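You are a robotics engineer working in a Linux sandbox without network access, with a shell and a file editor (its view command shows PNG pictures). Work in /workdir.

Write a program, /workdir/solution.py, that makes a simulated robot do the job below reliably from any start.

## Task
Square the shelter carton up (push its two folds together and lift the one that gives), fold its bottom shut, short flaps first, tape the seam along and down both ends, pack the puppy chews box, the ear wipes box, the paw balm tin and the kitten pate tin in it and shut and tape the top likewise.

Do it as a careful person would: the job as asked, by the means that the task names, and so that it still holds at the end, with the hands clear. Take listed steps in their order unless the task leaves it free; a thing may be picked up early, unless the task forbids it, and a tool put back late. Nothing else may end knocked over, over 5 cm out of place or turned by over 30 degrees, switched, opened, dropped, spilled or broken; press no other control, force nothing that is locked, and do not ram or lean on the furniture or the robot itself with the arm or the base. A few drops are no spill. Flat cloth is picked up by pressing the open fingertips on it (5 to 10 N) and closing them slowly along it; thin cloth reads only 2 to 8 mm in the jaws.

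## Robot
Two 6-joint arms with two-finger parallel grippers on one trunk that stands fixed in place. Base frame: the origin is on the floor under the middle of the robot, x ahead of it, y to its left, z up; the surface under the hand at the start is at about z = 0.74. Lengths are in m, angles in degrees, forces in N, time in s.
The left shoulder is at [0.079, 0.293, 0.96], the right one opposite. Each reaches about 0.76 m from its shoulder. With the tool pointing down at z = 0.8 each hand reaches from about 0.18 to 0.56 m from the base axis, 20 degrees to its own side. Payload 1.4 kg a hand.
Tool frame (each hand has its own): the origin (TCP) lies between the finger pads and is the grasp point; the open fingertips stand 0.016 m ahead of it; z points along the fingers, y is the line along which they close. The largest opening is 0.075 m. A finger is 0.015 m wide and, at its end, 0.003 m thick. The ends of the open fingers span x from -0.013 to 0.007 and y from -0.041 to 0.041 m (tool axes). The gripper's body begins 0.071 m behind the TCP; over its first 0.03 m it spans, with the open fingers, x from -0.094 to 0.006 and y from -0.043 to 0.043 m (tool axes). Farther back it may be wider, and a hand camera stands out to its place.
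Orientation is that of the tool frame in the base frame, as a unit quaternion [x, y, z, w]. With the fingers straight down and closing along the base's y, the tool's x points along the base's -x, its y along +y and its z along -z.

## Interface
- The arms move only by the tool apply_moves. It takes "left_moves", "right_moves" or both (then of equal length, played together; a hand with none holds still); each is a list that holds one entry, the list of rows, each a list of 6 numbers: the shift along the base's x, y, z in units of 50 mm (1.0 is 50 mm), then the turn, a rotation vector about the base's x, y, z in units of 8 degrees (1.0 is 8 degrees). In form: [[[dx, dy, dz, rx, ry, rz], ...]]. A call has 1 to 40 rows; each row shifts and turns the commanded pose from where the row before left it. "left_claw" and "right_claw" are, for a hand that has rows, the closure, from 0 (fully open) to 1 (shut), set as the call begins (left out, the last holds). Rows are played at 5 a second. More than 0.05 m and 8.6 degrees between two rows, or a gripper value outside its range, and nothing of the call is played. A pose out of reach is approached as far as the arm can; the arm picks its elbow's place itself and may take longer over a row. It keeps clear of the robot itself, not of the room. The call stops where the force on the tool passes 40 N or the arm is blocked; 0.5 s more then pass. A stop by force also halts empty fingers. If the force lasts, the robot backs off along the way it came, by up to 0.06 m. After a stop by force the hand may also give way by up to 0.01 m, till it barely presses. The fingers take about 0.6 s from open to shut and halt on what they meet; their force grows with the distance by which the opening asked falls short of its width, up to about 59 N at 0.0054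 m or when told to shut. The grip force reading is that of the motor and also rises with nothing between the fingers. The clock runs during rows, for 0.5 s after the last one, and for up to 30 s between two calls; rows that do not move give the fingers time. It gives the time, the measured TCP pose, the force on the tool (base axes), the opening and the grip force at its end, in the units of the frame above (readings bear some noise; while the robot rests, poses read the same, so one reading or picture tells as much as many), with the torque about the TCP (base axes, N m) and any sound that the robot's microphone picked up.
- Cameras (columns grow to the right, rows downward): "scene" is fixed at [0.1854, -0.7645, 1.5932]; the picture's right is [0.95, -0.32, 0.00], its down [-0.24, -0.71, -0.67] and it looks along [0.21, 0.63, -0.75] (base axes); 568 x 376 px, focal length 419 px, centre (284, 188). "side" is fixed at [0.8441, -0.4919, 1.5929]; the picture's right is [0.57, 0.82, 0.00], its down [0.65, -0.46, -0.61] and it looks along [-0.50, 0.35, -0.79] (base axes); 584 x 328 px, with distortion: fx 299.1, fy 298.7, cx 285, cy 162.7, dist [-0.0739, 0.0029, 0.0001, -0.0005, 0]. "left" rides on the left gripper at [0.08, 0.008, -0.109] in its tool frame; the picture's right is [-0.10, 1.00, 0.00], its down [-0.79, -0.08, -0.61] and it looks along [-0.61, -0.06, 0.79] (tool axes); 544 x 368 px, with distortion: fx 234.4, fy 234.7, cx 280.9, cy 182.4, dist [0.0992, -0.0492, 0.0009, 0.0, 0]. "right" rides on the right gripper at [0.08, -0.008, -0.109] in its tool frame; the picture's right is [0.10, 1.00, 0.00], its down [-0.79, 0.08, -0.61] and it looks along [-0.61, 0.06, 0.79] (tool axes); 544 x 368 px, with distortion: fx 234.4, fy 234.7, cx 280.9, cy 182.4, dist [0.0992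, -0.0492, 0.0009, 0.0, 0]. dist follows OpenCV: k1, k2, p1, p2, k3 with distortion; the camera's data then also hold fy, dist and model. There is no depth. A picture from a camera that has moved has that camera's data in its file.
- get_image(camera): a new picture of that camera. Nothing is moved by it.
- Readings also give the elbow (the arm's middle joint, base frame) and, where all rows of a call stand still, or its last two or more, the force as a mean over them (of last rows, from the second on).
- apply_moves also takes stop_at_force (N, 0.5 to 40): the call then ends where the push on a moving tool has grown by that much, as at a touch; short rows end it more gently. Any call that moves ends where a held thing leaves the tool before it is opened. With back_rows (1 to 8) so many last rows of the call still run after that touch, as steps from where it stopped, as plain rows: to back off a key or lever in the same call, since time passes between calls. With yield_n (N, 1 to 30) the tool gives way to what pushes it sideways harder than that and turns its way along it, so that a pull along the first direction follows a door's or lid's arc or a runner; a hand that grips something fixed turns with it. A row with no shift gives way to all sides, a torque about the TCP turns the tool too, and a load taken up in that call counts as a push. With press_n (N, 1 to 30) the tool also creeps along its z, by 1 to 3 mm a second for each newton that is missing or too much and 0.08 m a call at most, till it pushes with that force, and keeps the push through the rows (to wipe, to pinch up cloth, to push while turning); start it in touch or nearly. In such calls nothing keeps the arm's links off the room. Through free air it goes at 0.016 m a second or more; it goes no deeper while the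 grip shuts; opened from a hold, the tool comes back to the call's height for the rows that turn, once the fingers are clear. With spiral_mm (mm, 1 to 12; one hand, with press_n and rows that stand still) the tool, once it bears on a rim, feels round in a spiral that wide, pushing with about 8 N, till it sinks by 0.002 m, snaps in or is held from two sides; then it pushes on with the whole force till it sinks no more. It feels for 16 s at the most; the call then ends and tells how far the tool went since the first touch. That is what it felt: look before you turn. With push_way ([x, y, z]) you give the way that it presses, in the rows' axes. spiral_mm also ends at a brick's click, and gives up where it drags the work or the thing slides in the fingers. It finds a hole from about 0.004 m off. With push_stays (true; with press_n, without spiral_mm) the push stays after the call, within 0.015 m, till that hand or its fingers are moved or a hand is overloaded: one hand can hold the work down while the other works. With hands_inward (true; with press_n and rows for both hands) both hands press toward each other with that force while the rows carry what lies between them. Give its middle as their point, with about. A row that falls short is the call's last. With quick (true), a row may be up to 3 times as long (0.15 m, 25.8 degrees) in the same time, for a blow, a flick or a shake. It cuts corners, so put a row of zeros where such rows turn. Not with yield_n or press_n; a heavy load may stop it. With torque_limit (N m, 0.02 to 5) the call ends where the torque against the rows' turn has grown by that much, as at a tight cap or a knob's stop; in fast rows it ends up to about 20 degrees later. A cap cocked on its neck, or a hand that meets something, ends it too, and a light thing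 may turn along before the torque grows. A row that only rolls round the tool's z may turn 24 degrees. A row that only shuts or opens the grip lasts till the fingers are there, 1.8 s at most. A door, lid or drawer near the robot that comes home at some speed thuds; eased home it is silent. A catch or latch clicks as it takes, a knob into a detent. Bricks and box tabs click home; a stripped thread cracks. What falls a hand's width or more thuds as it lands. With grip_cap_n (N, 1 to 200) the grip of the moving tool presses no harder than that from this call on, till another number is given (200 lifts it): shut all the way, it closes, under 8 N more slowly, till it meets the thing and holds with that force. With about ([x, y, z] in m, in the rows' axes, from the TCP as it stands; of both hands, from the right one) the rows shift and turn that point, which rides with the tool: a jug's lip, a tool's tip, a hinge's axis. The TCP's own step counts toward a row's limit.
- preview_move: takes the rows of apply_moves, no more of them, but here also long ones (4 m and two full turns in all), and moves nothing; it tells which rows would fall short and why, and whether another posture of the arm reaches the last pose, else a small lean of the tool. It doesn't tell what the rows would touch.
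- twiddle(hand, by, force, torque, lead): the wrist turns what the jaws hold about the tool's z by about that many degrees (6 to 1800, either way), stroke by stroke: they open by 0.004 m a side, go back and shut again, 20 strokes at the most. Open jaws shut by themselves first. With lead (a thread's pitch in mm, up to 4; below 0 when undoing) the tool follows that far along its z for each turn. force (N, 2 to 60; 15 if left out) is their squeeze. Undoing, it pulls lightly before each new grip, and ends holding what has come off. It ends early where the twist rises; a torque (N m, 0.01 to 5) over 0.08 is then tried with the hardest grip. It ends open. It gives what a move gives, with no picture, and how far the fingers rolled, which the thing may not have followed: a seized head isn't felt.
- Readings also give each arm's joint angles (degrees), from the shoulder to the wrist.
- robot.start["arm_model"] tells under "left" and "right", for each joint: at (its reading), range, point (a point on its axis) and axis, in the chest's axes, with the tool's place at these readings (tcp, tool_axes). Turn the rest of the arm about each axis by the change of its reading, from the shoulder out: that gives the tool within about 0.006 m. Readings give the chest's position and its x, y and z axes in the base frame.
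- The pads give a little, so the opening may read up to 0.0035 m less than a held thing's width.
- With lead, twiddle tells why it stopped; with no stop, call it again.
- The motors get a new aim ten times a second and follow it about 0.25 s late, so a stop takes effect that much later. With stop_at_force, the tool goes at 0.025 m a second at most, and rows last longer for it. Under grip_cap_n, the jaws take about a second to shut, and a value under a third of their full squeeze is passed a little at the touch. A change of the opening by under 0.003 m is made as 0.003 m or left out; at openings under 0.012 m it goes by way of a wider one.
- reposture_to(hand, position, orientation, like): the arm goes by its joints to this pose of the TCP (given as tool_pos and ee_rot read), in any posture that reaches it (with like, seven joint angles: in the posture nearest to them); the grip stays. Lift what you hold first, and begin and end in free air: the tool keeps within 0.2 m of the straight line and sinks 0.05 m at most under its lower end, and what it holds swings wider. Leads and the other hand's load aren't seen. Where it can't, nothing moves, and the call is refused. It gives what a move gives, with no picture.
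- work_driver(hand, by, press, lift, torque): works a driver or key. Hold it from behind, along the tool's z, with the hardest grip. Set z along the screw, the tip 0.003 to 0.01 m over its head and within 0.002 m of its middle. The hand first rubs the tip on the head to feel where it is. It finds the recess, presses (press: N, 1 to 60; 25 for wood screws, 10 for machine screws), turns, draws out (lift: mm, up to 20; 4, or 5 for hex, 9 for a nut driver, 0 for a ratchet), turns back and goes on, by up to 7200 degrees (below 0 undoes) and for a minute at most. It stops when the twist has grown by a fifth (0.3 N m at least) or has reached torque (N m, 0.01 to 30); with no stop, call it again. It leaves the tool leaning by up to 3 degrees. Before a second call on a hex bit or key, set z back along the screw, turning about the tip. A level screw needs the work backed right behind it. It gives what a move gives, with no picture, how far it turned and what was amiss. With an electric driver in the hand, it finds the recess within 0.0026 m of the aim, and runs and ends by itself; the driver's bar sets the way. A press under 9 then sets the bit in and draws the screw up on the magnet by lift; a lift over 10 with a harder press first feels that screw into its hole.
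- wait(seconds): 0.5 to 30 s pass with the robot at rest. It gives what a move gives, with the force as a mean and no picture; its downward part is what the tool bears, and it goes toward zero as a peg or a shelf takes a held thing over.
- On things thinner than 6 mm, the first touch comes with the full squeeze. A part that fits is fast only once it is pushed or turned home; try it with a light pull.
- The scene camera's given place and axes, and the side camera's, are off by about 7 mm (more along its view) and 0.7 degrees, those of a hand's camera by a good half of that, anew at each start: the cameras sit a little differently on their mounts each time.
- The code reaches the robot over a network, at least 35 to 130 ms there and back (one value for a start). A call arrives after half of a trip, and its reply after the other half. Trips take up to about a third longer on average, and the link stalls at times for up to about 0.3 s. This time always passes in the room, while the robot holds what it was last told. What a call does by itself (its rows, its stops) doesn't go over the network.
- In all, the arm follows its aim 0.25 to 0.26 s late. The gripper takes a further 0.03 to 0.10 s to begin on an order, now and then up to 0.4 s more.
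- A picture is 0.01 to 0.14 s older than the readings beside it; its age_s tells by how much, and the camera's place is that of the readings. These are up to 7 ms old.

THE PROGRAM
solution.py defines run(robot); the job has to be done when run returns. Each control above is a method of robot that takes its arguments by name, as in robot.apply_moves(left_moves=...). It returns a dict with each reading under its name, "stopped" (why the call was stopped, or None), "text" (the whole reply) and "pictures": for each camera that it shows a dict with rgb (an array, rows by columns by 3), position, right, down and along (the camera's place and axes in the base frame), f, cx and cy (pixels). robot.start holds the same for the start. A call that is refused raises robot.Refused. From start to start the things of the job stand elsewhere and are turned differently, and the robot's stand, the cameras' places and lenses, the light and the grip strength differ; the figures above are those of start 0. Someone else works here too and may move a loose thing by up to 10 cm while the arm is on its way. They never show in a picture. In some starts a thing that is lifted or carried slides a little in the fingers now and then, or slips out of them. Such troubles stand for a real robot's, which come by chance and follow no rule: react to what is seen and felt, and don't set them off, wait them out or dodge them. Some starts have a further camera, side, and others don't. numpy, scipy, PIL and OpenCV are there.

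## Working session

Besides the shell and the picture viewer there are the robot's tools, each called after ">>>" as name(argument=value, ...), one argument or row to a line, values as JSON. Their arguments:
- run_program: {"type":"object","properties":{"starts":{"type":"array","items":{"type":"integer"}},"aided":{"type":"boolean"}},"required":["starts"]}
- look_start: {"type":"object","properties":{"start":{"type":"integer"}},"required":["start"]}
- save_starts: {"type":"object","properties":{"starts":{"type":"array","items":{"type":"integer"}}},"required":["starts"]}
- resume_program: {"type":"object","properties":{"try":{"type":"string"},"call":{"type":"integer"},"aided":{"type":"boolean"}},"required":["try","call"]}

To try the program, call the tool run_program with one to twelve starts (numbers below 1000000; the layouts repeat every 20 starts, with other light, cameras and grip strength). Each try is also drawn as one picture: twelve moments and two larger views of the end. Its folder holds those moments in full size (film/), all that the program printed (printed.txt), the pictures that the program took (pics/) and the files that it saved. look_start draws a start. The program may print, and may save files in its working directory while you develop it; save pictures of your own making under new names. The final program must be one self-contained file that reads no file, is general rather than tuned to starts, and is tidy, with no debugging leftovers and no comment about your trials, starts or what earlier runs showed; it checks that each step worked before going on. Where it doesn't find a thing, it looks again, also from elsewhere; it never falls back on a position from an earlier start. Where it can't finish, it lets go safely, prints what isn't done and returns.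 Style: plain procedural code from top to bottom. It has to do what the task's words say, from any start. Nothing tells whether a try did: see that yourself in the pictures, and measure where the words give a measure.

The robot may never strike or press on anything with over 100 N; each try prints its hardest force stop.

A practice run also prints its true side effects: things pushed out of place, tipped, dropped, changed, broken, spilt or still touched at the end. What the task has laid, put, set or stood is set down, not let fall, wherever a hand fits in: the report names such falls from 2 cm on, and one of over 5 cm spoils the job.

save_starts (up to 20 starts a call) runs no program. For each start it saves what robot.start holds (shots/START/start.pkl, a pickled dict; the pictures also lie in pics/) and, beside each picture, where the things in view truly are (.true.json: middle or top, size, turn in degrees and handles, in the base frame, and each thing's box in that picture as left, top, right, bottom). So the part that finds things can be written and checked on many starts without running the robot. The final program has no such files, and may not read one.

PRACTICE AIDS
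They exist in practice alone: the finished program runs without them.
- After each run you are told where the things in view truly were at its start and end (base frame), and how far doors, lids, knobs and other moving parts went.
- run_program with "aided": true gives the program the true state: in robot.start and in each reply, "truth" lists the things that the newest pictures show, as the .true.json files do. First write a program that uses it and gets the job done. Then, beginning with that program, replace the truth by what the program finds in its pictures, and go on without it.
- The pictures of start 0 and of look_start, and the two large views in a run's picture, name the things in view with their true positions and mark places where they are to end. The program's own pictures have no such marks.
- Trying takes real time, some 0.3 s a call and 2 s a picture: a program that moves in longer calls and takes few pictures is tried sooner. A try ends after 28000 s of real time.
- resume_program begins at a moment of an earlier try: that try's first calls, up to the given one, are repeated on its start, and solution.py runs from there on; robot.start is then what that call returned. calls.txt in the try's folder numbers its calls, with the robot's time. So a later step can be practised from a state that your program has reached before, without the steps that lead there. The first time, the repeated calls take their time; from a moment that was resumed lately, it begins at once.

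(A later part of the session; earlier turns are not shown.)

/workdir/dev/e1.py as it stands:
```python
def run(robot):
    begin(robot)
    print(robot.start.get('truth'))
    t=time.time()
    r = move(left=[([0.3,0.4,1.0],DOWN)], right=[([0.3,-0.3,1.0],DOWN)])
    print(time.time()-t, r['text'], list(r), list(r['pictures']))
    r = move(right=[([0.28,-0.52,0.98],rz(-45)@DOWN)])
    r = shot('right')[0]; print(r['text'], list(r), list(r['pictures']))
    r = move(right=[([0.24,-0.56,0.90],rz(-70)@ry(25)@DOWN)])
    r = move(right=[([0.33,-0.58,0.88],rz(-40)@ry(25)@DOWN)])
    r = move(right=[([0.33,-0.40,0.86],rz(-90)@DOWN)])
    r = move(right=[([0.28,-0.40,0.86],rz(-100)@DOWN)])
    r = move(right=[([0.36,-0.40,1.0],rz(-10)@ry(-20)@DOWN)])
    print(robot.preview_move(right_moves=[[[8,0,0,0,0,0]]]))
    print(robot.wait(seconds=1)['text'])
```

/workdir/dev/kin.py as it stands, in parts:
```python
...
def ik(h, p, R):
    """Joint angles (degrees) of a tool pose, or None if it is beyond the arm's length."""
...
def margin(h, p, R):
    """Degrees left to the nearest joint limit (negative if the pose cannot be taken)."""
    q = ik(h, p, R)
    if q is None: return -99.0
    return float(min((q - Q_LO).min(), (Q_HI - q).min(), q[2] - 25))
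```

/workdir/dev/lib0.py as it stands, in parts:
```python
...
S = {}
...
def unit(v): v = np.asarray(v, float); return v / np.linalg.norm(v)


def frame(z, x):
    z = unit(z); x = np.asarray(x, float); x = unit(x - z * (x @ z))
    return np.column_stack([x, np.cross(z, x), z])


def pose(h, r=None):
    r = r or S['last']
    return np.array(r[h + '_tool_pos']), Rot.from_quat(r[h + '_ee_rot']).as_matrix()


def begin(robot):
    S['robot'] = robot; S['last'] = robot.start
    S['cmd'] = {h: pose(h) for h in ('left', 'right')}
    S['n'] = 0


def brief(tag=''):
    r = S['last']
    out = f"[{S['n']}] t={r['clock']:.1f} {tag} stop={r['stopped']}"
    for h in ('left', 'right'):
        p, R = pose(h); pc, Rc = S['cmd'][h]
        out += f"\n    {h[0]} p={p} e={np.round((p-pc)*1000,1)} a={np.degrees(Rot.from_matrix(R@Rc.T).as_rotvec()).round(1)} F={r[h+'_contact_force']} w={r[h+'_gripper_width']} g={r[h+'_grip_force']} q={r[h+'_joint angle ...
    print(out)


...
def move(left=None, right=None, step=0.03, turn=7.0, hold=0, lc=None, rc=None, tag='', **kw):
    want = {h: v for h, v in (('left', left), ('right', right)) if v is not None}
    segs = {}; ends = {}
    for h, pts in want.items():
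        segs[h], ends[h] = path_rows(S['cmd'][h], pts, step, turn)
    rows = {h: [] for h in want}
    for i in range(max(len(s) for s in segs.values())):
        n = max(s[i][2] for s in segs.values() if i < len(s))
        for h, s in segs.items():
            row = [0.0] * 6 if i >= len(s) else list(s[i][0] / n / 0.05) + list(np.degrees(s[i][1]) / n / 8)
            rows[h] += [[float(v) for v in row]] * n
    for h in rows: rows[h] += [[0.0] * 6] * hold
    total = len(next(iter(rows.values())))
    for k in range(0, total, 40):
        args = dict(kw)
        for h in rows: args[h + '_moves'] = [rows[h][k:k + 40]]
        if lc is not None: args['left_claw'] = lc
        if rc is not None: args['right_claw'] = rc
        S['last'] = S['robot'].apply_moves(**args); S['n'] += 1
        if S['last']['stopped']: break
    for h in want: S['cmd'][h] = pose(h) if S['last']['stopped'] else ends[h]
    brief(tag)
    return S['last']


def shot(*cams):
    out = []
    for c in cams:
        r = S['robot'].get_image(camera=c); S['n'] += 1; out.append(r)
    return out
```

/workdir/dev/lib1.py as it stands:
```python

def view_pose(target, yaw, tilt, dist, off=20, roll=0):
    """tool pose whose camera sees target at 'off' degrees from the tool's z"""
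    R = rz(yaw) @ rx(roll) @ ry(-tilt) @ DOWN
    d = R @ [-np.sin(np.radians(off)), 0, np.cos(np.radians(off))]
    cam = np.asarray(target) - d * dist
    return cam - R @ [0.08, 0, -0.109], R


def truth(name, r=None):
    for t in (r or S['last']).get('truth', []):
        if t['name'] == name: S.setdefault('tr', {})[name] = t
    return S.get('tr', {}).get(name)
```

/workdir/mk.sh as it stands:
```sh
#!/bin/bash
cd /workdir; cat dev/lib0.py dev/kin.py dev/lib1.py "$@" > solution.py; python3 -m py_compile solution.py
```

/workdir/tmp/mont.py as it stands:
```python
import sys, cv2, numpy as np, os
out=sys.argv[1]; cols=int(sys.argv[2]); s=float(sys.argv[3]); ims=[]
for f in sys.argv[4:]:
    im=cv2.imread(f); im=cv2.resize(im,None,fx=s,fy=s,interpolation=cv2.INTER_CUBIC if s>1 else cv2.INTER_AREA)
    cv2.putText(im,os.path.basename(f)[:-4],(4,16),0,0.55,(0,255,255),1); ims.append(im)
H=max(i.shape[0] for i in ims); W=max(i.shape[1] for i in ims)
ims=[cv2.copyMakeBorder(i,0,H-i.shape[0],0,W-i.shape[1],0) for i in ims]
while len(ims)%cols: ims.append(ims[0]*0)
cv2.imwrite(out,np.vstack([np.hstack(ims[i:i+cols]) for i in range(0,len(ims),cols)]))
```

View /workdir/tmp/a.png

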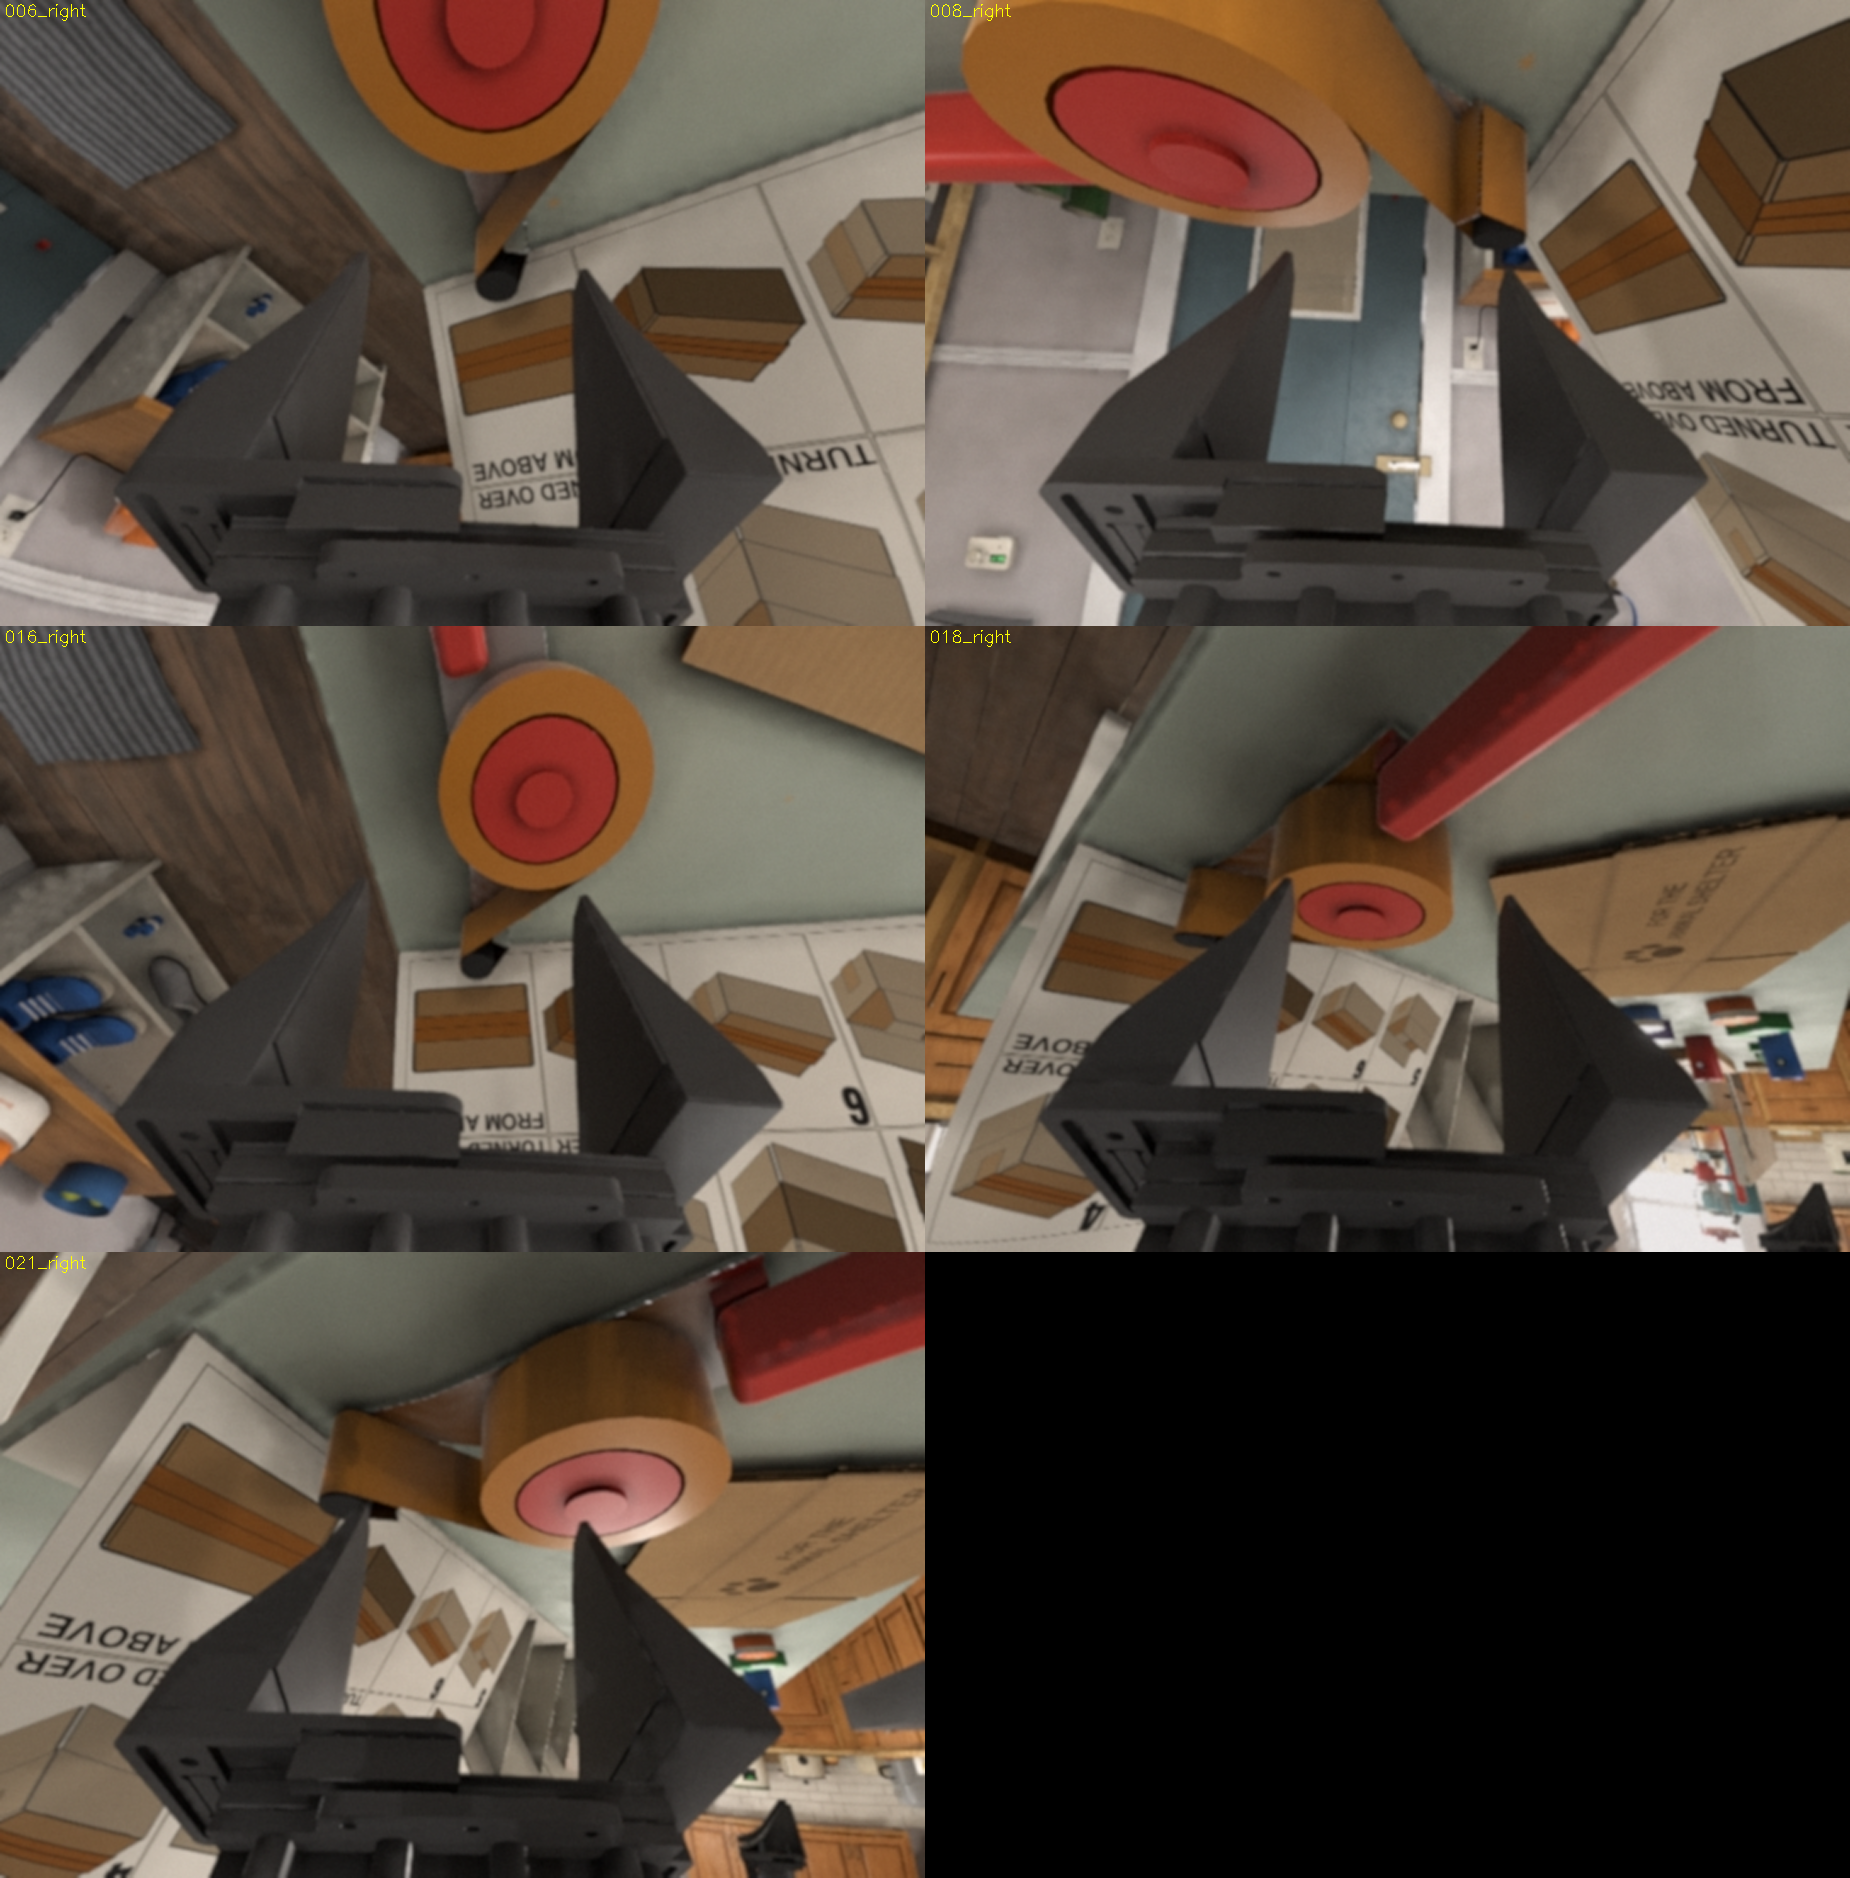

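```bash
cd /workdir; python3 - <<'E'
s=open('dev/lib0.py').read()
s=s.replace("""    print(out)
""","""    log(out + extra())
""").replace("def brief(","""def log(*a):
    with open('log.txt', 'a') as f: print(*a, file=f)


def brief(""")
s=s.replace("""    for h in ('left', 'right'):
        p, R = pose(h); pc, Rc""","""    for h in hands:
        p, R = pose(h); pc, Rc""").replace("def brief(tag='')","def brief(tag='', hands=('left', 'right'))").replace("    brief(tag)\n","    brief(tag, list(want))\n")
s=s.replace(""" q={r[h+'_joint angles']}\"""",""" m={margin(h,p,R):.0f}\"""")
s=s.replace("""    total = len(""","""    for h in rows:
        p, R = S['cmd'][h]
        for row in rows[h]:
            p = p + np.array(row[:3]) * 0.05; R = Rot.from_rotvec(np.radians(row[3:]) * 8).as_matrix() @ R
            if margin(h, p, R) < 0.5: raise RuntimeError(f'{tag} {h} unreachable {p} {ik(h,p,R)}')
    total = len(""")
s=s.replace("""        r = S['robot'].get_image(camera=c); S['n'] += 1; out.append(r)""","""        r = S['robot'].get_image(camera=c); S['n'] += 1; pic = r['pictures'][c]; out.append(pic); keep_truth(r)
        cv2.imwrite(f"s{S['n']:03d}_{c}.png", pic['rgb'][..., ::-1])
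        import pickle; pickle.dump(dict(pic={k: v for k, v in pic.items() if k != 'rgb'}, truth=r.get('truth'), last={k: v for k, v in S['last'].items() if k != 'pictures'}), open(f"s{S['n']:03d}_{c}.pkl", 'wb'))""")
s=s.replace("    S['n'] = 0\n","    S['n'] = 0; S['tr'] = {}; keep_truth(robot.start)\n")
open('dev/lib0.py','w').write(s)
s=open('dev/lib1.py').read()
s=s[:s.index('def truth')]+'''def keep_truth(r):
    for t in r.get('truth') or []: S['tr'][t['name'].replace('shelter carton ', '')] = t


def extra():
    r = S['last']; keep_truth(r); out = ''
    for k in r:
        if k not in ('stopped', 'text', 'clock', 'truth', 'pictures') and not k.startswith(('left_', 'right_', 'chest', 'left joints', 'right joints')): out += f'\\n    !! {k}: {r[k]}'
    tr = {t['name'].replace('shelter carton ', ''): t for t in r.get('truth') or []}
    if tr:
        out += '\\n    ' + ' '.join(''.join(w[0] for w in n.split()) + f"={t['now']:.0f}" for n, t in sorted(tr.items()) if 'now' in t)
        for n in ('shelter carton', 'inside', 'red tape gun'):
            if n in tr: out += f" | {n[-6:]} {tr[n].get('centre', tr[n].get('top'))} {tr[n]['yaw']} {tr[n].get('tilt', '')}"
    return out


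def V(*a): return np.array(a, float)
Z = V(0, 0, 1)


def tip(p, R):
    """tool pose with the fingertips at p"""
    return np.asarray(p, float) - R[:, 2] * 0.016, R


def axis_turn(axis, deg): return Rot.from_rotvec(unit(axis) * np.radians(deg)).as_matrix()
'''
open('dev/lib1.py','w').write(s)
E
cat > dev/e3.py <<'E'

def run(robot):
    begin(robot)
    t = S['tr']['shelter carton']; C = V(*t['centre'][:2], 0.74); a = np.radians(t['yaw'])
    u = V(np.cos(a), np.sin(a), 0); v = np.cross(Z, u)
    R0 = frame(-Z, -v)
    Rl = lambda d: axis_turn(v, -d) @ R0 if (axis_turn(v, -d) @ -Z) @ u * d > 0 else axis_turn(v, d) @ R0
    Rr = lambda d: axis_turn(v, -d) @ R0 if (axis_turn(v, -d) @ -Z) @ -u * d > 0 else axis_turn(v, d) @ R0
    L = C - 0.11 * u; H = C + 0.11 * u; F = C + 0.26 * u
    move(left=[tip(L - 0.02 * u + 0.08 * Z, Rl(5))], right=[tip(F + 0.02 * u + 0.08 * Z, Rr(30))], lc=1, rc=1, tag='above')
    shot('scene', 'side')
    move(left=[tip(L - 0.02 * u - 0.01 * Z, Rl(5))], stop_at_force=5, tag='l down')
    move(right=[tip(F + 0.02 * u - 0.01 * Z, Rr(30))], stop_at_force=5, tag='r down')
    shot('left', 'right')
    zl = (pose('left')[0] + pose('left')[1][:, 2] * 0.016)[2] - 0.74; zr = (pose('right')[0] + pose('right')[1][:, 2] * 0.016)[2] - 0.74
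    log('z', zl, zr)
    move(left=[tip(L - 0.002 * u + (zl + 0.001) * Z, Rl(5))], right=[tip(F - 0.006 * u + (zr + 0.001) * Z, Rr(30))], step=0.005, tag='in')
    shot('left', 'right')
    for th in (10, 20, 35, 50, 65, 80, 90, 105):
        r = 0.143 if th < 25 else 0.125
        s, c = np.sin(np.radians(th)), np.cos(np.radians(th))
        p = H + r * (c * u + s * Z) + 0.004 * (s * u - c * Z) + 0.003 * Z
        move(left=[tip(L - 0.002 * u + (zl + 0.001) * Z, Rl(max(5, th - 55)))], right=[tip(p, Rr(min(30 + th / 2, 60)))], step=0.006, tag=f'th{th}')
        if th in (20, 50, 90): shot('side')
    move(right=[tip(p + 0.1 * u, Rr(60))], step=0.01, tag='release')
    shot('side')
    for i in range(3):
        S['last'] = robot.wait(seconds=3); brief('wait', [])
E
./mk.sh dev/e3.py
```

```text
(no output)
```

>>> run_program(
  starts=[0],
  aided=true,
)

```text
start 0: the program ran to its end; ended at 40 s after 26 calls; force stops 0; side effects: none; picture: runs/004_start0/film.png
truly, at the start (base frame, m): shelter carton middle [0.374, -0.13, 0.742], turned -113.0 degrees; puppy chews box middle [0.456, 0.196, 0.757], turned 136.0 degrees; shelter carton inside top [0.333, -0.113, 0.818], turned -113.0 degrees; ear wipes box middle [0.305, 0.231, 0.753], turned 132.0 degrees; paw balm tin middle [0.321, 0.087, 0.755], turned -167.0 degrees; kitten pate tin middle [0.426, 0.065, 0.757], turned 38.0 degrees; shelter carton back wall middle [0.315, -0.268, 0.751], turned to 178.0 degrees (shut 90.0, open 0.0); shelter carton left wall middle [0.388, -0.098, 0.748], turned to 2.0 degrees (shut 90.0, open 0.0); shelter carton front bottom flap middle [0.293, -0.095, 0.742], turned to 0.0 degrees (shut 90.0, open 0.0); shelter carton front top flap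 middle [0.456, -0.165, 0.742], turned to 0.0 degrees (shut 90.0, open 0.0); shelter carton back bottom flap middle [0.234, -0.233, 0.751], turned to 0.0 degrees (shut 90.0, open 0.0); shelter carton back top flap middle [0.397, -0.303, 0.751], turned to 0.0 degrees (shut 90.0, open 0.0); shelter carton left bottom flap middle [0.31, -0.064, 0.748], turned to 0.0 degrees (shut 90.0, open 0.0); shelter carton left top flap middle [0.466, -0.131, 0.748], turned to 0.0 degrees (shut 90.0, open 0.0); shelter carton right wall middle [0.301, -0.3, 0.744], turned to 2.0 degrees (shut 90.0, open 0.0); treat tube middle [0.403, 0.371, 0.781], turned -85.0 degrees
truly, at the end (base frame, m): shelter carton middle [0.374, -0.132, 0.742], turned -113.0 degrees; puppy chews box middle [0.456, 0.196, 0.757], turned 136.0 degrees; shelter carton inside top [0.333, -0.114, 0.818], turned -113.0 degrees; ear wipes box middle [0.305, 0.231, 0.753], turned 132.0 degrees; paw balm tin middle [0.321, 0.087, 0.755], turned -167.0 degrees; kitten pate tin middle [0.482, 0.131, 0.757], turned 38.0 degrees; shelter carton left wall middle [0.388, -0.1, 0.748], turned to 2.0 degrees (shut 90.0, open 0.0); shelter carton left bottom flap middle [0.31, -0.066, 0.748], turned to 0.0 degrees (shut 90.0, open 0.0); shelter carton left top flap middle [0.466, -0.134, 0.748], turned to 0.0 degrees (shut 90.0, open 0.0); shelter carton front bottom flap middle [0.292, -0.097, 0.742], turned to 0.0 degrees (shut 90.0, open 0.0); shelter carton front top flap middle [0.456, -0.167, 0.742], turned to 0.0 degrees (shut 90.0, open 0.0); shelter carton back wall middle [0.314, -0.27, 0.751], turned to 178.0 degrees (shut 90.0, open 0.0); shelter carton right wall middle [0.3, -0.302, 0.744], turned to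 2.0 degrees (shut 90.0, open 0.0); shelter carton back bottom flap middle [0.233, -0.234, 0.751], turned to 0.0 degrees (shut 90.0, open 0.0); shelter carton right top flap middle [0.378, -0.336, 0.744], turned to -0.0 degrees (shut 90.0, open 0.0); shelter carton back top flap middle [0.396, -0.305, 0.751], turned to 0.0 degrees (shut 90.0, open 0.0)
truly, parts that move: shelter carton back wall turns from 90 (shut) to 0 (open) degrees: 178 at the start, 178 to 178 on the way, 178 at the end; shelter carton left wall turns from 90 (shut) to 0 (open) degrees: 2 at the start, 2 to 2 on the way, 2 at the end; shelter carton front bottom flap turns from 90 (shut) to 0 (open) degrees: 0 at the start, 0 to 0 on the way, 0 at the end; shelter carton front top flap turns from 90 (shut) to 0 (open) degrees: 0 at the start, 0 to 0 on the way, 0 at the end; shelter carton back bottom flap turns from 90 (shut) to 0 (open) degrees: 0 at the start, 0 to 0 on the way, 0 at the end; shelter carton back top flap turns from 90 (shut) to 0 (open) degrees: 0 at the start, 0 to 0 on the way, 0 at the end; shelter carton left bottom flap turns from 90 (shut) to 0 (open) degrees: 0 at the start, 0 to 0 on the way, 0 at the end; shelter carton left top flap turns from 90 (shut) to 0 (open) degrees: 0 at the start, 0 to 0 on the way, 0 at the end
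```

```bash
cd /workdir; d=runs/004_start0; ls $d; cut -c1-190 $d/log.txt | head -32; python3 tmp/mont.py tmp/a.png 3 1 $d/s00[2367]_*.png $d/s009*.png $d/s010*.png
```

```text
calls.txt
film
film.png
log.txt
pics
printed.txt
s002_scene.pkl
s002_scene.png
s003_side.pkl
s003_side.png
s006_left.pkl
s006_left.png
s007_right.pkl
s007_right.png
s009_left.pkl
s009_left.png
s010_right.pkl
s010_right.png
s013_side.pkl
s013_side.png
s016_side.pkl
s016_side.png
s020_side.pkl
s020_side.png
s023_side.pkl
s023_side.png
solution.py
[1] t=2.5 above stop=None
    l p=[ 0.4271 -0.0101  0.8377] e=[ 1.8 -1.   1.8] a=[ 0.  -0.3  0.3] F=[-0.4, 0.3, 1.4] w=0.0 g=44.9 m=7
    r p=[ 0.261  -0.3951  0.8325] e=[-0.5  0.  -1.4] a=[-0.3  0.1 -0. ] F=[-0.5, 1.1, 0.2] w=0.0 g=43.9 m=41
    bbf=0 btf=0 bw=178 fbf=0 ftf=0 lbf=0 ltf=0 lw=2 rw=2 | carton [0.374, -0.13, 0.742] -113.0 0 | inside [0.333, -0.113, 0.818] -113.0  | pe gun [0.399, -0.504, 0.769] 6.0 0
[4] t=7.0 l down stop=stopped in row 3 (left hand): the force on the tool changed by as much as was asked; the commanded pose now lies on the row's line, as far along as the tool got
    l p=[ 0.4243 -0.009   0.7578] e=[0. 0. 0.] a=[0. 0. 0.] F=[-0.4, -0.8, -0.2] w=0.0 g=45.1 m=21
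    !! stopped in row 3 (left hand): the force on the tool changed by as much as was asked; the commanded pose now lies on the row's line, as far along as the tool got
    bbf=0 btf=0 bw=178 fbf=0 ftf=0 lbf=0 ltf=0 lw=2 | carton [0.374, -0.13, 0.742] -113.0 0 | inside [0.333, -0.113, 0.818] -113.0  | pe gun [0.399, -0.504, 0.769] 6.0 0
[5] t=9.8 r down stop=None
    r p=[ 0.2615 -0.3961  0.777 ] e=[ 0.  -1.  33.1] a=[-0.3  0.2 -0.1] F=[-0.5, 0.5, 0.9] w=0.0 g=43.8 m=46
    !! right hand out of reach, approached as far as the arm can: row 2 (row 2: the arm would meet the robot's body; short by 0.005 m and 0.0 degrees)
    bbf=0 btf=0 bw=178 fbf=0 ftf=0 lbf=0 ltf=0 lw=2 | carton [0.374, -0.13, 0.742] -113.0 0 | inside [0.333, -0.113, 0.818] -113.0  | pe gun [0.399, -0.504, 0.769] 6.0 0
z 0.001758435402487657 0.023099165339229066
[8] t=12.5 in stop=None
    l p=[ 0.4205 -0.0243  0.7587] e=[2.2 1.3 0. ] a=[ 0.1  0.  -0.2] F=[2.7, -1.5, -1.3] w=0.0 g=45.6 m=15
    r p=[ 0.271  -0.3713  0.8111] e=[-0.6 -0.1 33.1] a=[-0.5  0.2  0.1] F=[0.8, -0.8, -0.9] w=0.0 g=43.6 m=45
    bbf=0 btf=0 bw=178 fbf=0 ftf=0 lbf=0 ltf=0 lw=2 rbf=-0 rw=2 | carton [0.375, -0.131, 0.742] -113.0 0 | inside [0.334, -0.113, 0.818] -113.0 
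[11] t=13.6 th10 stop=None
    l p=[ 0.4196 -0.0243  0.7582] e=[ 1.3  1.3 -0.5] a=[ 0.2  0.1 -0.3] F=[-0.2, 0.2, 0.1] w=0.0 g=45.5 m=15
    r p=[ 0.2713 -0.3695  0.8104] e=[-0.8  0.5 33.4] a=[-0.5  0.1 -0.1] F=[-0.3, 1.2, 0.0] w=0.0 g=43.8 m=46
    bbf=0 bw=178 fbf=0 ftf=0 lbf=0 ltf=0 lw=2 rbf=-0 rtf=-0 rw=2 | carton [0.375, -0.131, 0.742] -113.0 0 | inside [0.334, -0.113, 0.818] -113.0 
[12] t=15.0 th20 stop=None
    l p=[ 0.4196 -0.0243  0.7582] e=[ 1.3  1.3 -0.5] a=[ 0.2  0.1 -0.3] F=[0.1, -0.6, 1.4] w=0.0 g=45.5 m=15
    r p=[ 0.2739 -0.3641  0.834 ] e=[-0.1  1.6 33.6] a=[-0.1  0.5 -0.3] F=[0.0, 1.6, -0.8] w=0.0 g=44.2 m=41
    bbf=0 bw=178 fbf=0 ftf=0 lbf=0 ltf=0 lw=2 rbf=-0 rtf=-0 rw=2 | carton [0.375, -0.131, 0.742] -113.0 0 | inside [0.334, -0.113, 0.818] -113.0 
[14] t=17.1 th35 stop=None
    l p=[ 0.4196 -0.0242  0.7582] e=[ 1.3  1.4 -0.5] a=[ 0.2  0.1 -0.3] F=[-0.9, 0.5, 0.6] w=0.0 g=45.3 m=15
    r p=[ 0.2849 -0.3385  0.8551] e=[-0.6 -0.  32.9] a=[-0.5  0.1  0.1] F=[0.1, 0.0, 1.0] w=0.0 g=43.8 m=39
    bbf=0 bw=178 fbf=0 ftf=0 lbf=0 ltf=0 lw=2 rbf=-0 rtf=-0 rw=2 | carton [0.375, -0.131, 0.742] -113.0 0 | inside [0.334, -0.113, 0.818] -113.0 
[15] t=18.9 th50 stop=None
    l p=[ 0.4196 -0.0242  0.7582] e=[ 1.3  1.4 -0.5] a=[ 0.2  0.1 -0.3] F=[-0.5, -0.2, -0.1] w=0.0 g=44.8 m=15
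    r p=[ 0.2927 -0.3194  0.879 ] e=[-0.6  0.7 33.6] a=[-0.5  0.5 -0.1] F=[-0.4, -0.2, -0.5] w=0.0 g=43.6 m=35
```

View /workdir/tmp/a.png

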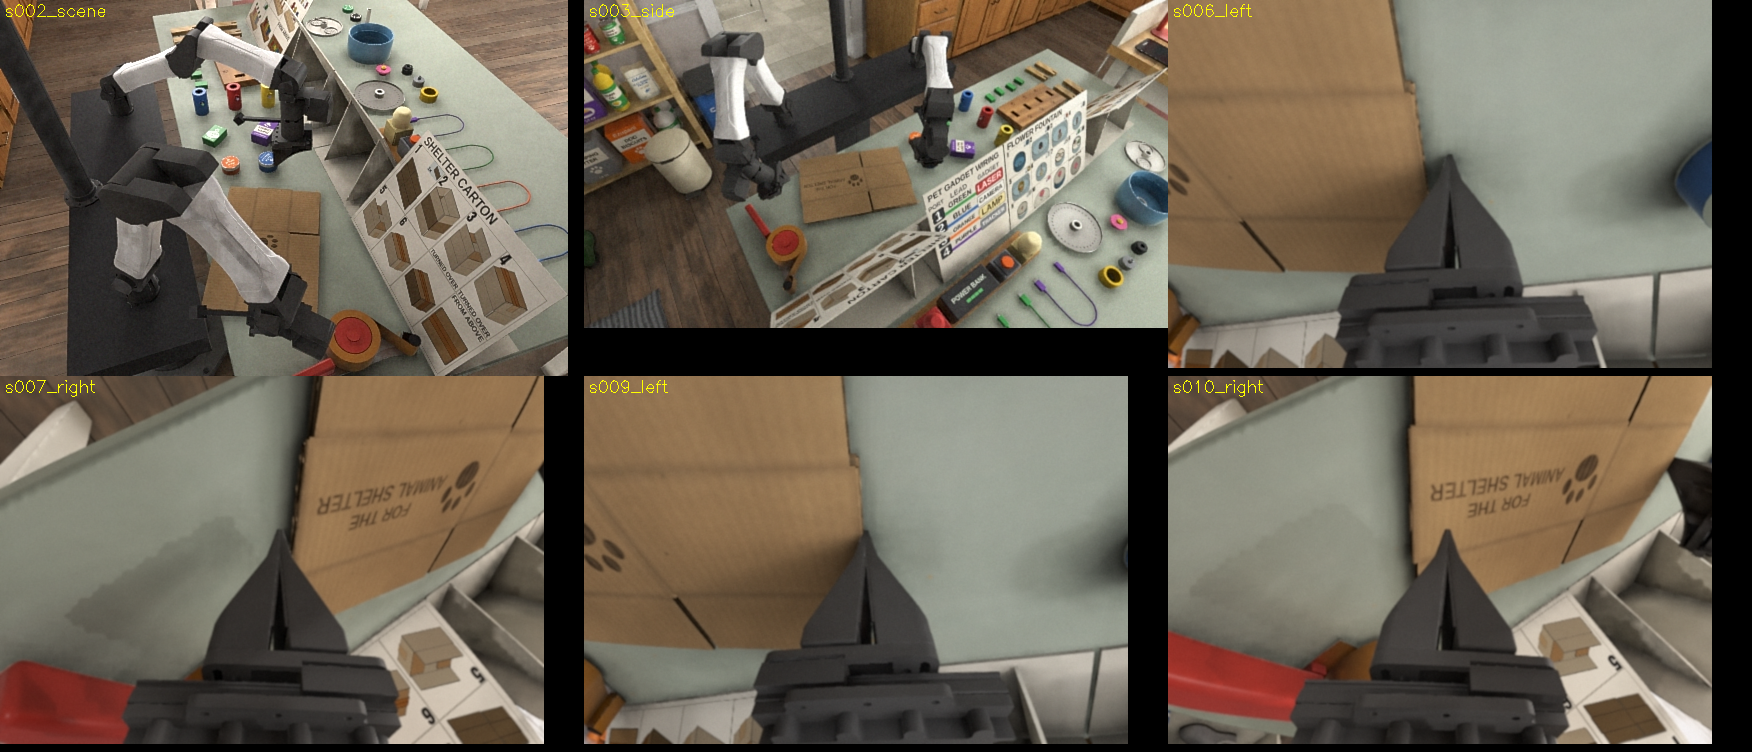

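```bash
cd /workdir; cat > dev/vis.py <<'E'

def project(pic, P):
    """Pixel coordinates of base-frame points in a picture."""
    d = np.asarray(P, float) - pic['position']
    depth = np.maximum(d @ pic['along'], 1e-3)
    x, y = (d @ pic['right']) / depth, (d @ pic['down']) / depth
    if 'dist' in pic:
        k1, k2, p1, p2, k3 = pic['dist']
        r2 = np.minimum(x * x + y * y, 2.4)
        g = 1 + k1 * r2 + k2 * r2 ** 2 + k3 * r2 ** 3
        x, y = x * g + 2 * p1 * x * y + p2 * (r2 + 2 * x * x), y * g + p1 * (r2 + 2 * y * y) + 2 * p2 * x * y
    return np.stack([pic['cx'] + pic['f'] * x, pic['cy'] + pic.get('fy', pic['f']) * y], -1)


def rays(pic, uv):
    """Base-frame directions of the lines of sight through pixels."""
    K = np.array([[pic['f'], 0, pic['cx']], [0, pic.get('fy', pic['f']), pic['cy']], [0, 0, 1]])
    n = cv2.undistortPointsIter(np.asarray(uv, float).reshape(-1, 1, 2), K, np.asarray(pic.get('dist', np.zeros(5)), float), None, None, (3, 30, 1e-7))[:, 0]
    return n[:, :1] * pic['right'] + n[:, 1:] * pic['down'] + pic['along']


def on_plane(pic, uv, z):
    d = rays(pic, uv)
    return pic['position'] + d * ((z - pic['position'][2]) / d[:, 2:])
E
cat > tmp/base.py <<'E'
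import pickle, json, glob, sys, os
for f in ('lib0','kin','lib1','vis'): exec(open(f'/workdir/dev/{f}.py').read())
def load_start(s): return pickle.load(open(f'/workdir/shots/{s}/start.pkl','rb'))
def start_truth(s):
    d={}
    for f in glob.glob(f'/workdir/shots/{s}/pics/*.true.json'):
        for t in json.load(open(f))['things']: d[t['name'].replace('shelter carton ','')]=t
    return d
def load_shot(f):
    f=f.rsplit('.',1)[0]; d=pickle.load(open(f+'.pkl','rb')); p=d['pic']; p['rgb']=cv2.imread(f+'.png')[...,::-1].copy(); p['truth']={t['name'].replace('shelter carton ',''):t for t in d['truth'] or []}; p['last']=d['last']; return p
def ortho(pic,x0,x1,y0,y1,z,res):
    xs=np.arange(x1,x0,-res); ys=np.arange(y1,y0,-res)
    P=np.stack(list(np.meshgrid(xs,ys,indexing='ij'))+[np.full((len(xs),len(ys)),z)],-1)
    uv=project(pic,P).astype(np.float32)
    return cv2.remap(pic['rgb'],uv[...,0],uv[...,1],cv2.INTER_CUBIC)[...,::-1].copy()
E
cat > tmp/t.py <<'E'
exec(open('/workdir/tmp/base.py').read())
ims=[]
for s in range(20):
    d=load_start(s); res=0.003
    c=[c for c in ('side','scene') if d['pictures'][c]['position'][1]<0.0 and d['pictures'][c]['position'][0]>-0.3]
    c='scene' if 'scene' in c or not c else c[0]
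    im=ortho(d['pictures'][c],0.0,0.85,-0.75,0.5,0.74,res)
    for x in np.arange(0.1,0.85,0.1): cv2.line(im,(0,int((0.85-x)/res)),(8,int((0.85-x)/res)),(0,255,255),1)
    for x in (0.2,0.4,0.6):
        for y in (-0.6,-0.4,-0.2,0,0.2,0.4): cv2.circle(im,(int((0.5-y)/res),int((0.85-x)/res)),2,(0,255,255) if y else (255,0,255),-1)
    cv2.putText(im,str(s),(5,20),0,0.7,(0,255,255),2); ims.append(im)
cv2.imwrite('tmp/a.png',np.vstack([np.hstack(ims[i*4:i*4+4]) for i in range(5)]))
E
python3 tmp/t.py
```

```text
(no output)
```

View /workdir/tmp/a.png

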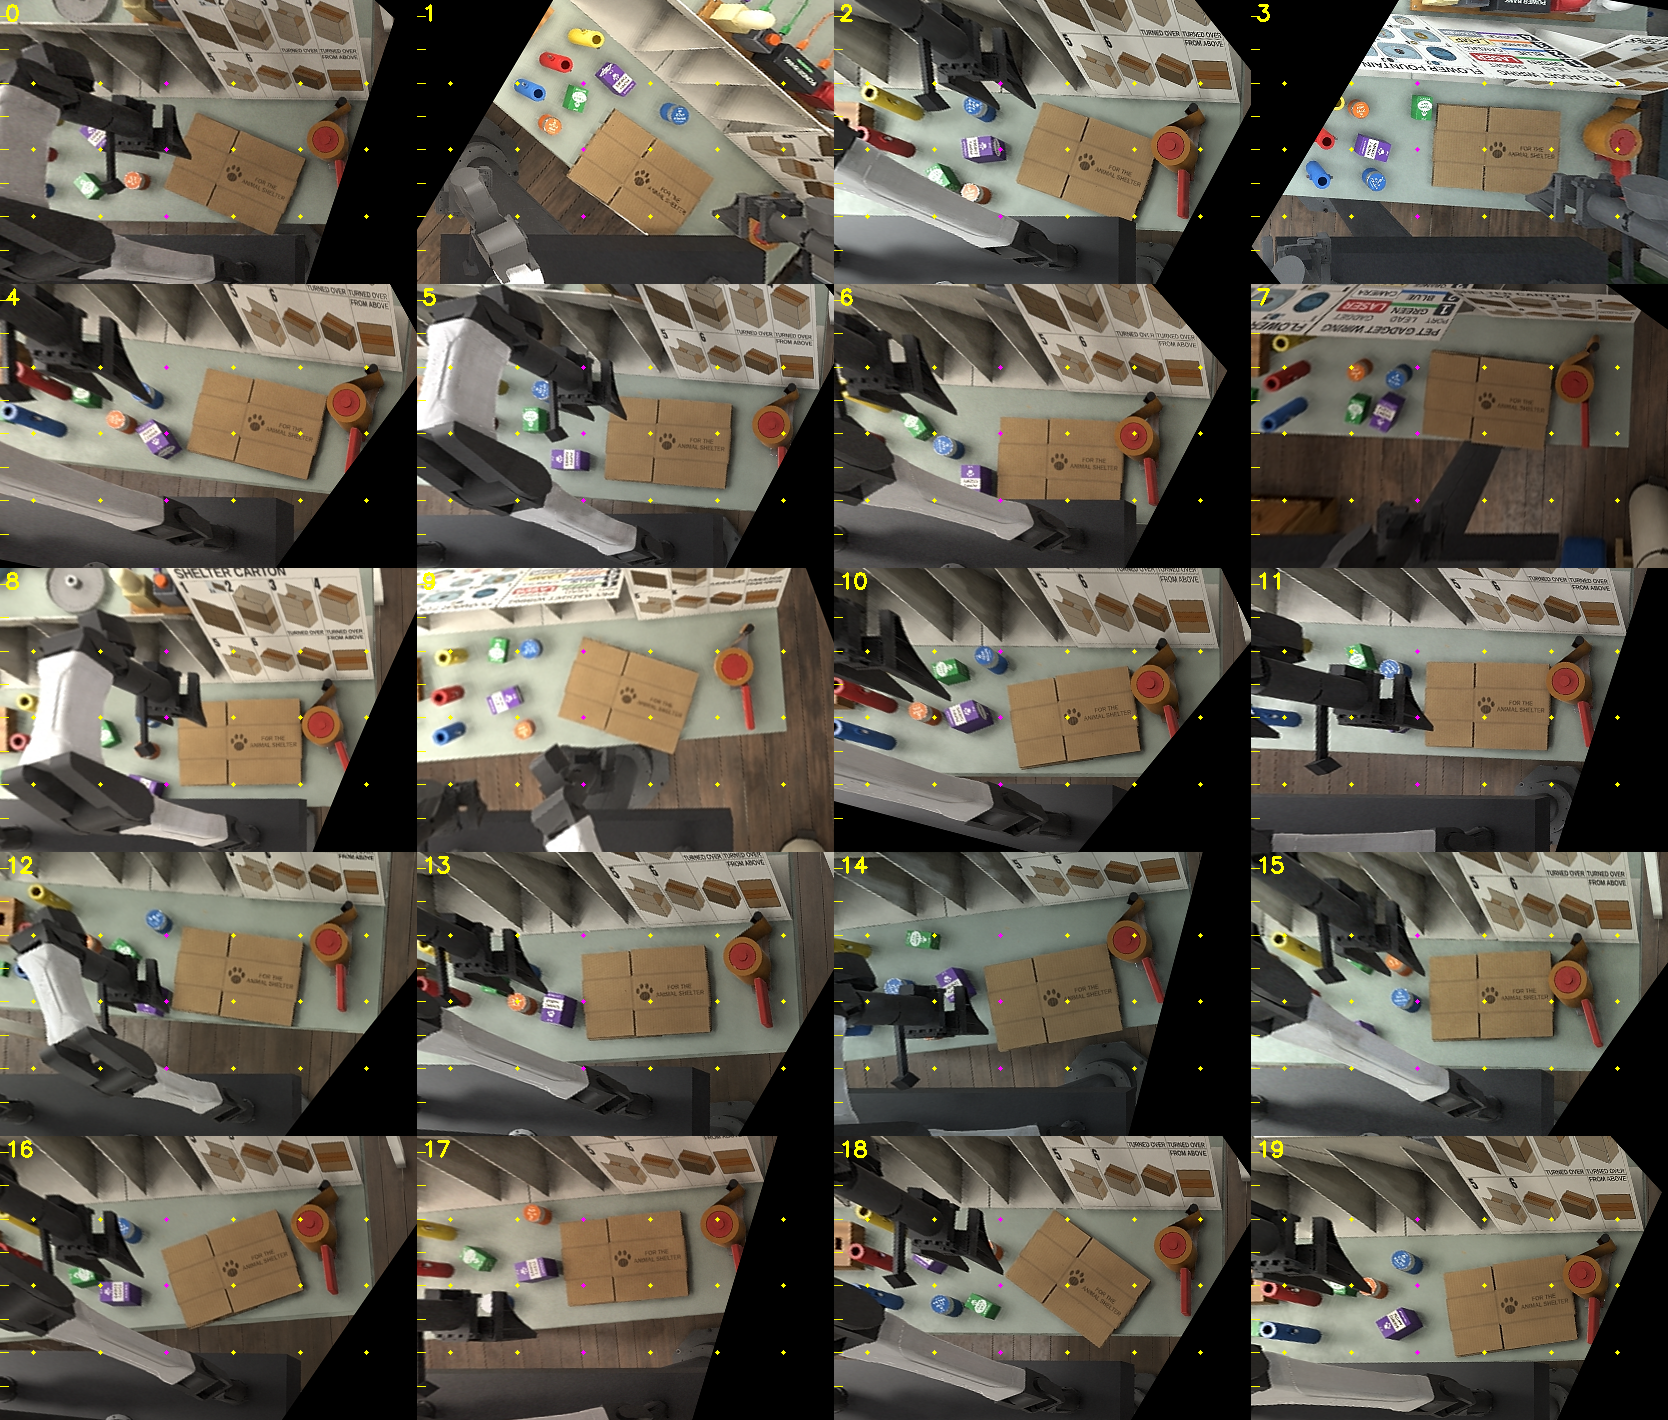

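```bash
cd /workdir; python3 - <<'E'
s=open('dev/lib0.py').read()
s=s.replace("""        if S['last']['stopped']: break
    for h in want: S['cmd'][h] = pose(h) if S['last']['stopped'] else ends[h]""","""        short = any('out of reach' in k for k in S['last'])
        if S['last']['stopped'] or short: break
    for h in want: S['cmd'][h] = pose(h) if S['last']['stopped'] or short else ends[h]""")
s=s.replace("""stop={r['stopped']}\"""","""{(r['stopped'] or '')[:75]}\"""")
s=s.replace("""p={p} e={np.round((p-pc)*1000,1)} a={np.degrees(Rot.from_matrix(R@Rc.T).as_rotvec()).round(1)} F={r[h+'_contact_force']} w={r[h+'_gripper_width']} g={r[h+'_grip_force']} m=""","""{fm(p*1000)} e={fm((p-pc)*1000)} a={fm(np.degrees(Rot.from_matrix(R@Rc.T).as_rotvec()))} F={fm(r[h+'_contact_force'])} w={r[h+'_gripper_width']*1000:.1f} m=""")
s=s.replace('''out += f"\\n    {h[0]} ''','''out += f" | {h[0]} ''')
s=s.replace("def log(","def fm(v): return ','.join(f'{x:.0f}' if abs(x) > 0.5 else '0' for x in v)\n\n\ndef log(")
open('dev/lib0.py','w').write(s)
s=open('dev/lib1.py').read()
s=s.replace("'left joints', 'right joints'))","'left joints', 'right joints', 'stopped'))")
s=s.replace("""f"={t['now']:.0f}" for n, t in sorted(tr.items()) if 'now' in t)""","""f"={t['now']:.0f}" for n, t in sorted(tr.items()) if 'now' in t and abs(t['now']) > 0.5)""")
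s=s.replace("for n in ('shelter carton', 'inside', 'red tape gun'):","for n in ('shelter carton' if 'shelter carton' in tr else 'inside', 'red tape gun'):")
s=s.replace("""{tr[n].get('centre', tr[n].get('top'))} {tr[n]['yaw']}""","""{fm(np.array(tr[n].get('centre', tr[n].get('top')))*1000)} y{tr[n]['yaw']:.0f}""")
open('dev/lib1.py','w').write(s)
E
sed -i "s/shot('side')/shot('scene','side')/" dev/e3.py; ./mk.sh dev/e3.py
```

```text
(no output)
```

>>> run_program(
  starts=[13],
  aided=true,
)

```text
start 13: the program crashed; ended at 21 s after 15 calls; force stops 0; side effects: shelter carton right is still touched; shelter carton left is still touched; picture: runs/005_start13/film.png
truly, at the start (base frame, m): shelter carton middle [0.405, -0.136, 0.742], turned -86.0 degrees; puppy chews box middle [0.353, 0.031, 0.757], turned -100.0 degrees; shelter carton inside top [0.361, -0.139, 0.818], turned -86.0 degrees; ear wipes box middle [0.434, 0.219, 0.753], turned -98.0 degrees; paw balm tin middle [0.369, 0.136, 0.755], turned 14.0 degrees; kitten pate tin middle [0.464, 0.13, 0.757], turned -68.0 degrees; shelter carton left bottom flap middle [0.318, -0.107, 0.748], turned to 0.0 degrees (shut 90.0, open 0.0); shelter carton front bottom flap middle [0.317, -0.142, 0.742], turned to 0.0 degrees (shut 90.0, open 0.0); shelter carton left wall middle [0.403, -0.101, 0.748], turned to 2.0 degrees (shut 90.0, open 0.0); keeper cap middle [0.291, 0.468, 0.749], turned -93.0 degrees; treat tube middle [0.278, 0.326, 0.781], turned -83.0 degrees; shelter carton back bottom flap middle [0.327, -0.292, 0.751], turned to 0.0 degrees (shut 90.0, open 0.0); shelter carton left top flap middle [0.487, -0.095, 0.748], turned to 0.0 degrees (shut 90.0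, open 0.0); shelter carton front top flap middle [0.494, -0.13, 0.742], turned to 0.0 degrees (shut 90.0, open 0.0); treat tube middle [0.388, 0.329, 0.781], turned -80.0 degrees; shelter carton back wall middle [0.415, -0.286, 0.751], turned to 178.0 degrees (shut 90.0, open 0.0)
truly, at the end (base frame, m): shelter carton middle [0.4, -0.115, 0.758], turned -85.0 degrees; puppy chews box middle [0.351, 0.038, 0.757], turned -96.0 degrees; shelter carton inside top [0.355, -0.108, 0.834], turned -85.0 degrees; ear wipes box middle [0.434, 0.219, 0.753], turned -98.0 degrees; paw balm tin middle [0.369, 0.136, 0.755], turned 14.0 degrees; kitten pate tin middle [0.464, 0.13, 0.757], turned -68.0 degrees; shelter carton left wall middle [0.397, -0.08, 0.759], turned to 2.0 degrees (shut 90.0, open 0.0); shelter carton right wall middle [0.415, -0.297, 0.788], turned to 2.0 degrees (shut 90.0, open 0.0); shelter carton left top flap middle [0.482, -0.073, 0.759], turned to 0.0 degrees (shut 90.0, open 0.0); shelter carton left bottom flap middle [0.313, -0.086, 0.759], turned to 0.0 degrees (shut 90.0, open 0.0); shelter carton back wall middle [0.412, -0.262, 0.789], turned to 178.0 degrees (shut 90.0, open 0.0); shelter carton right bottom flap middle [0.33, -0.304, 0.788], turned to -0.0 degrees (shut 90.0, open 0.0); shelter carton front top flap middle [0.489, -0.108, 0.758], turned to -0.0 degrees (shut 90.0, open 0.0); shelter carton front bottom flap middle [0.312, -0.122, 0.758], turned to -0.0 degrees (shut 90.0, open 0.0); shelter carton back top flap middle [0.501, -0.254, 0.789], turned to 0.0 degrees (shut 90.0, open 0.0); shelter carton back bottom flap middle [0.324, -0.269, 0.789], turned to 0.0 degrees (shut 90.0, open 0.0)
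truly, parts that move: shelter carton left bottom flap turns from 90 (shut) to 0 (open) degrees: 0 at the start, 0 to 0 on the way, 0 at the end; shelter carton front bottom flap turns from 90 (shut) to 0 (open) degrees: 0 at the start, 0 to 0 on the way, -0 at the end; shelter carton left wall turns from 90 (shut) to 0 (open) degrees: 2 at the start, 2 to 2 on the way, 2 at the end; shelter carton back bottom flap turns from 90 (shut) to 0 (open) degrees: 0 at the start, 0 to 0 on the way, 0 at the end; shelter carton left top flap turns from 90 (shut) to 0 (open) degrees: 0 at the start, 0 to 0 on the way, 0 at the end; shelter carton front top flap turns from 90 (shut) to 0 (open) degrees: 0 at the start, 0 to 0 on the way, -0 at the end; shelter carton back wall turns from 90 (shut) to 0 (open) degrees: 178 at the start, 178 to 178 on the way, 178 at the end; shelter carton right wall turns from 90 (shut) to 0 (open) degrees: 2 at the start, 2 to 2 on the way, 2 at the end
Traceback (most recent call last):
  File "solution.py", line 200, in run
    move(left=[tip(L - 0.002 * u + (zl + 0.001) * Z, Rl(max(5, th - 55)))], right=[tip(p, Rr(min(30 + th / 2, 60)))], step=0.006, tag=f'th{th}')
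    ~~~~^^^^^^^^^^^^^^^^^^^^^^^^^^^^^^^^^^^^^^^^^^^^^^^^^^^^^^^^^^^^^^^^^^^^^^^^^^^^^^^^^^^^^^^^^^^^^^^^^^^^^^^^^^^^^^^^^^^^^^^^^^^^^^^^^^^^^^^^
  File "solution.py", line 75, in move
    if margin(h, p, R) < 0.5: raise RuntimeError(f'{tag} {h} unreachable {p} {ik(h,p,R)}')
                              ^^^^^^^^^^^^^^^^^^^^^^^^^^^^^^^^^^^^^^^^^^^^^^^^^^^^^^^^^^^^
RuntimeError: th50 right unreachable [ 0.4196 -0.3453  0.8415] [-23.1022  60.8967  62.7346  88.2227  44.1192 -40.8759]
```

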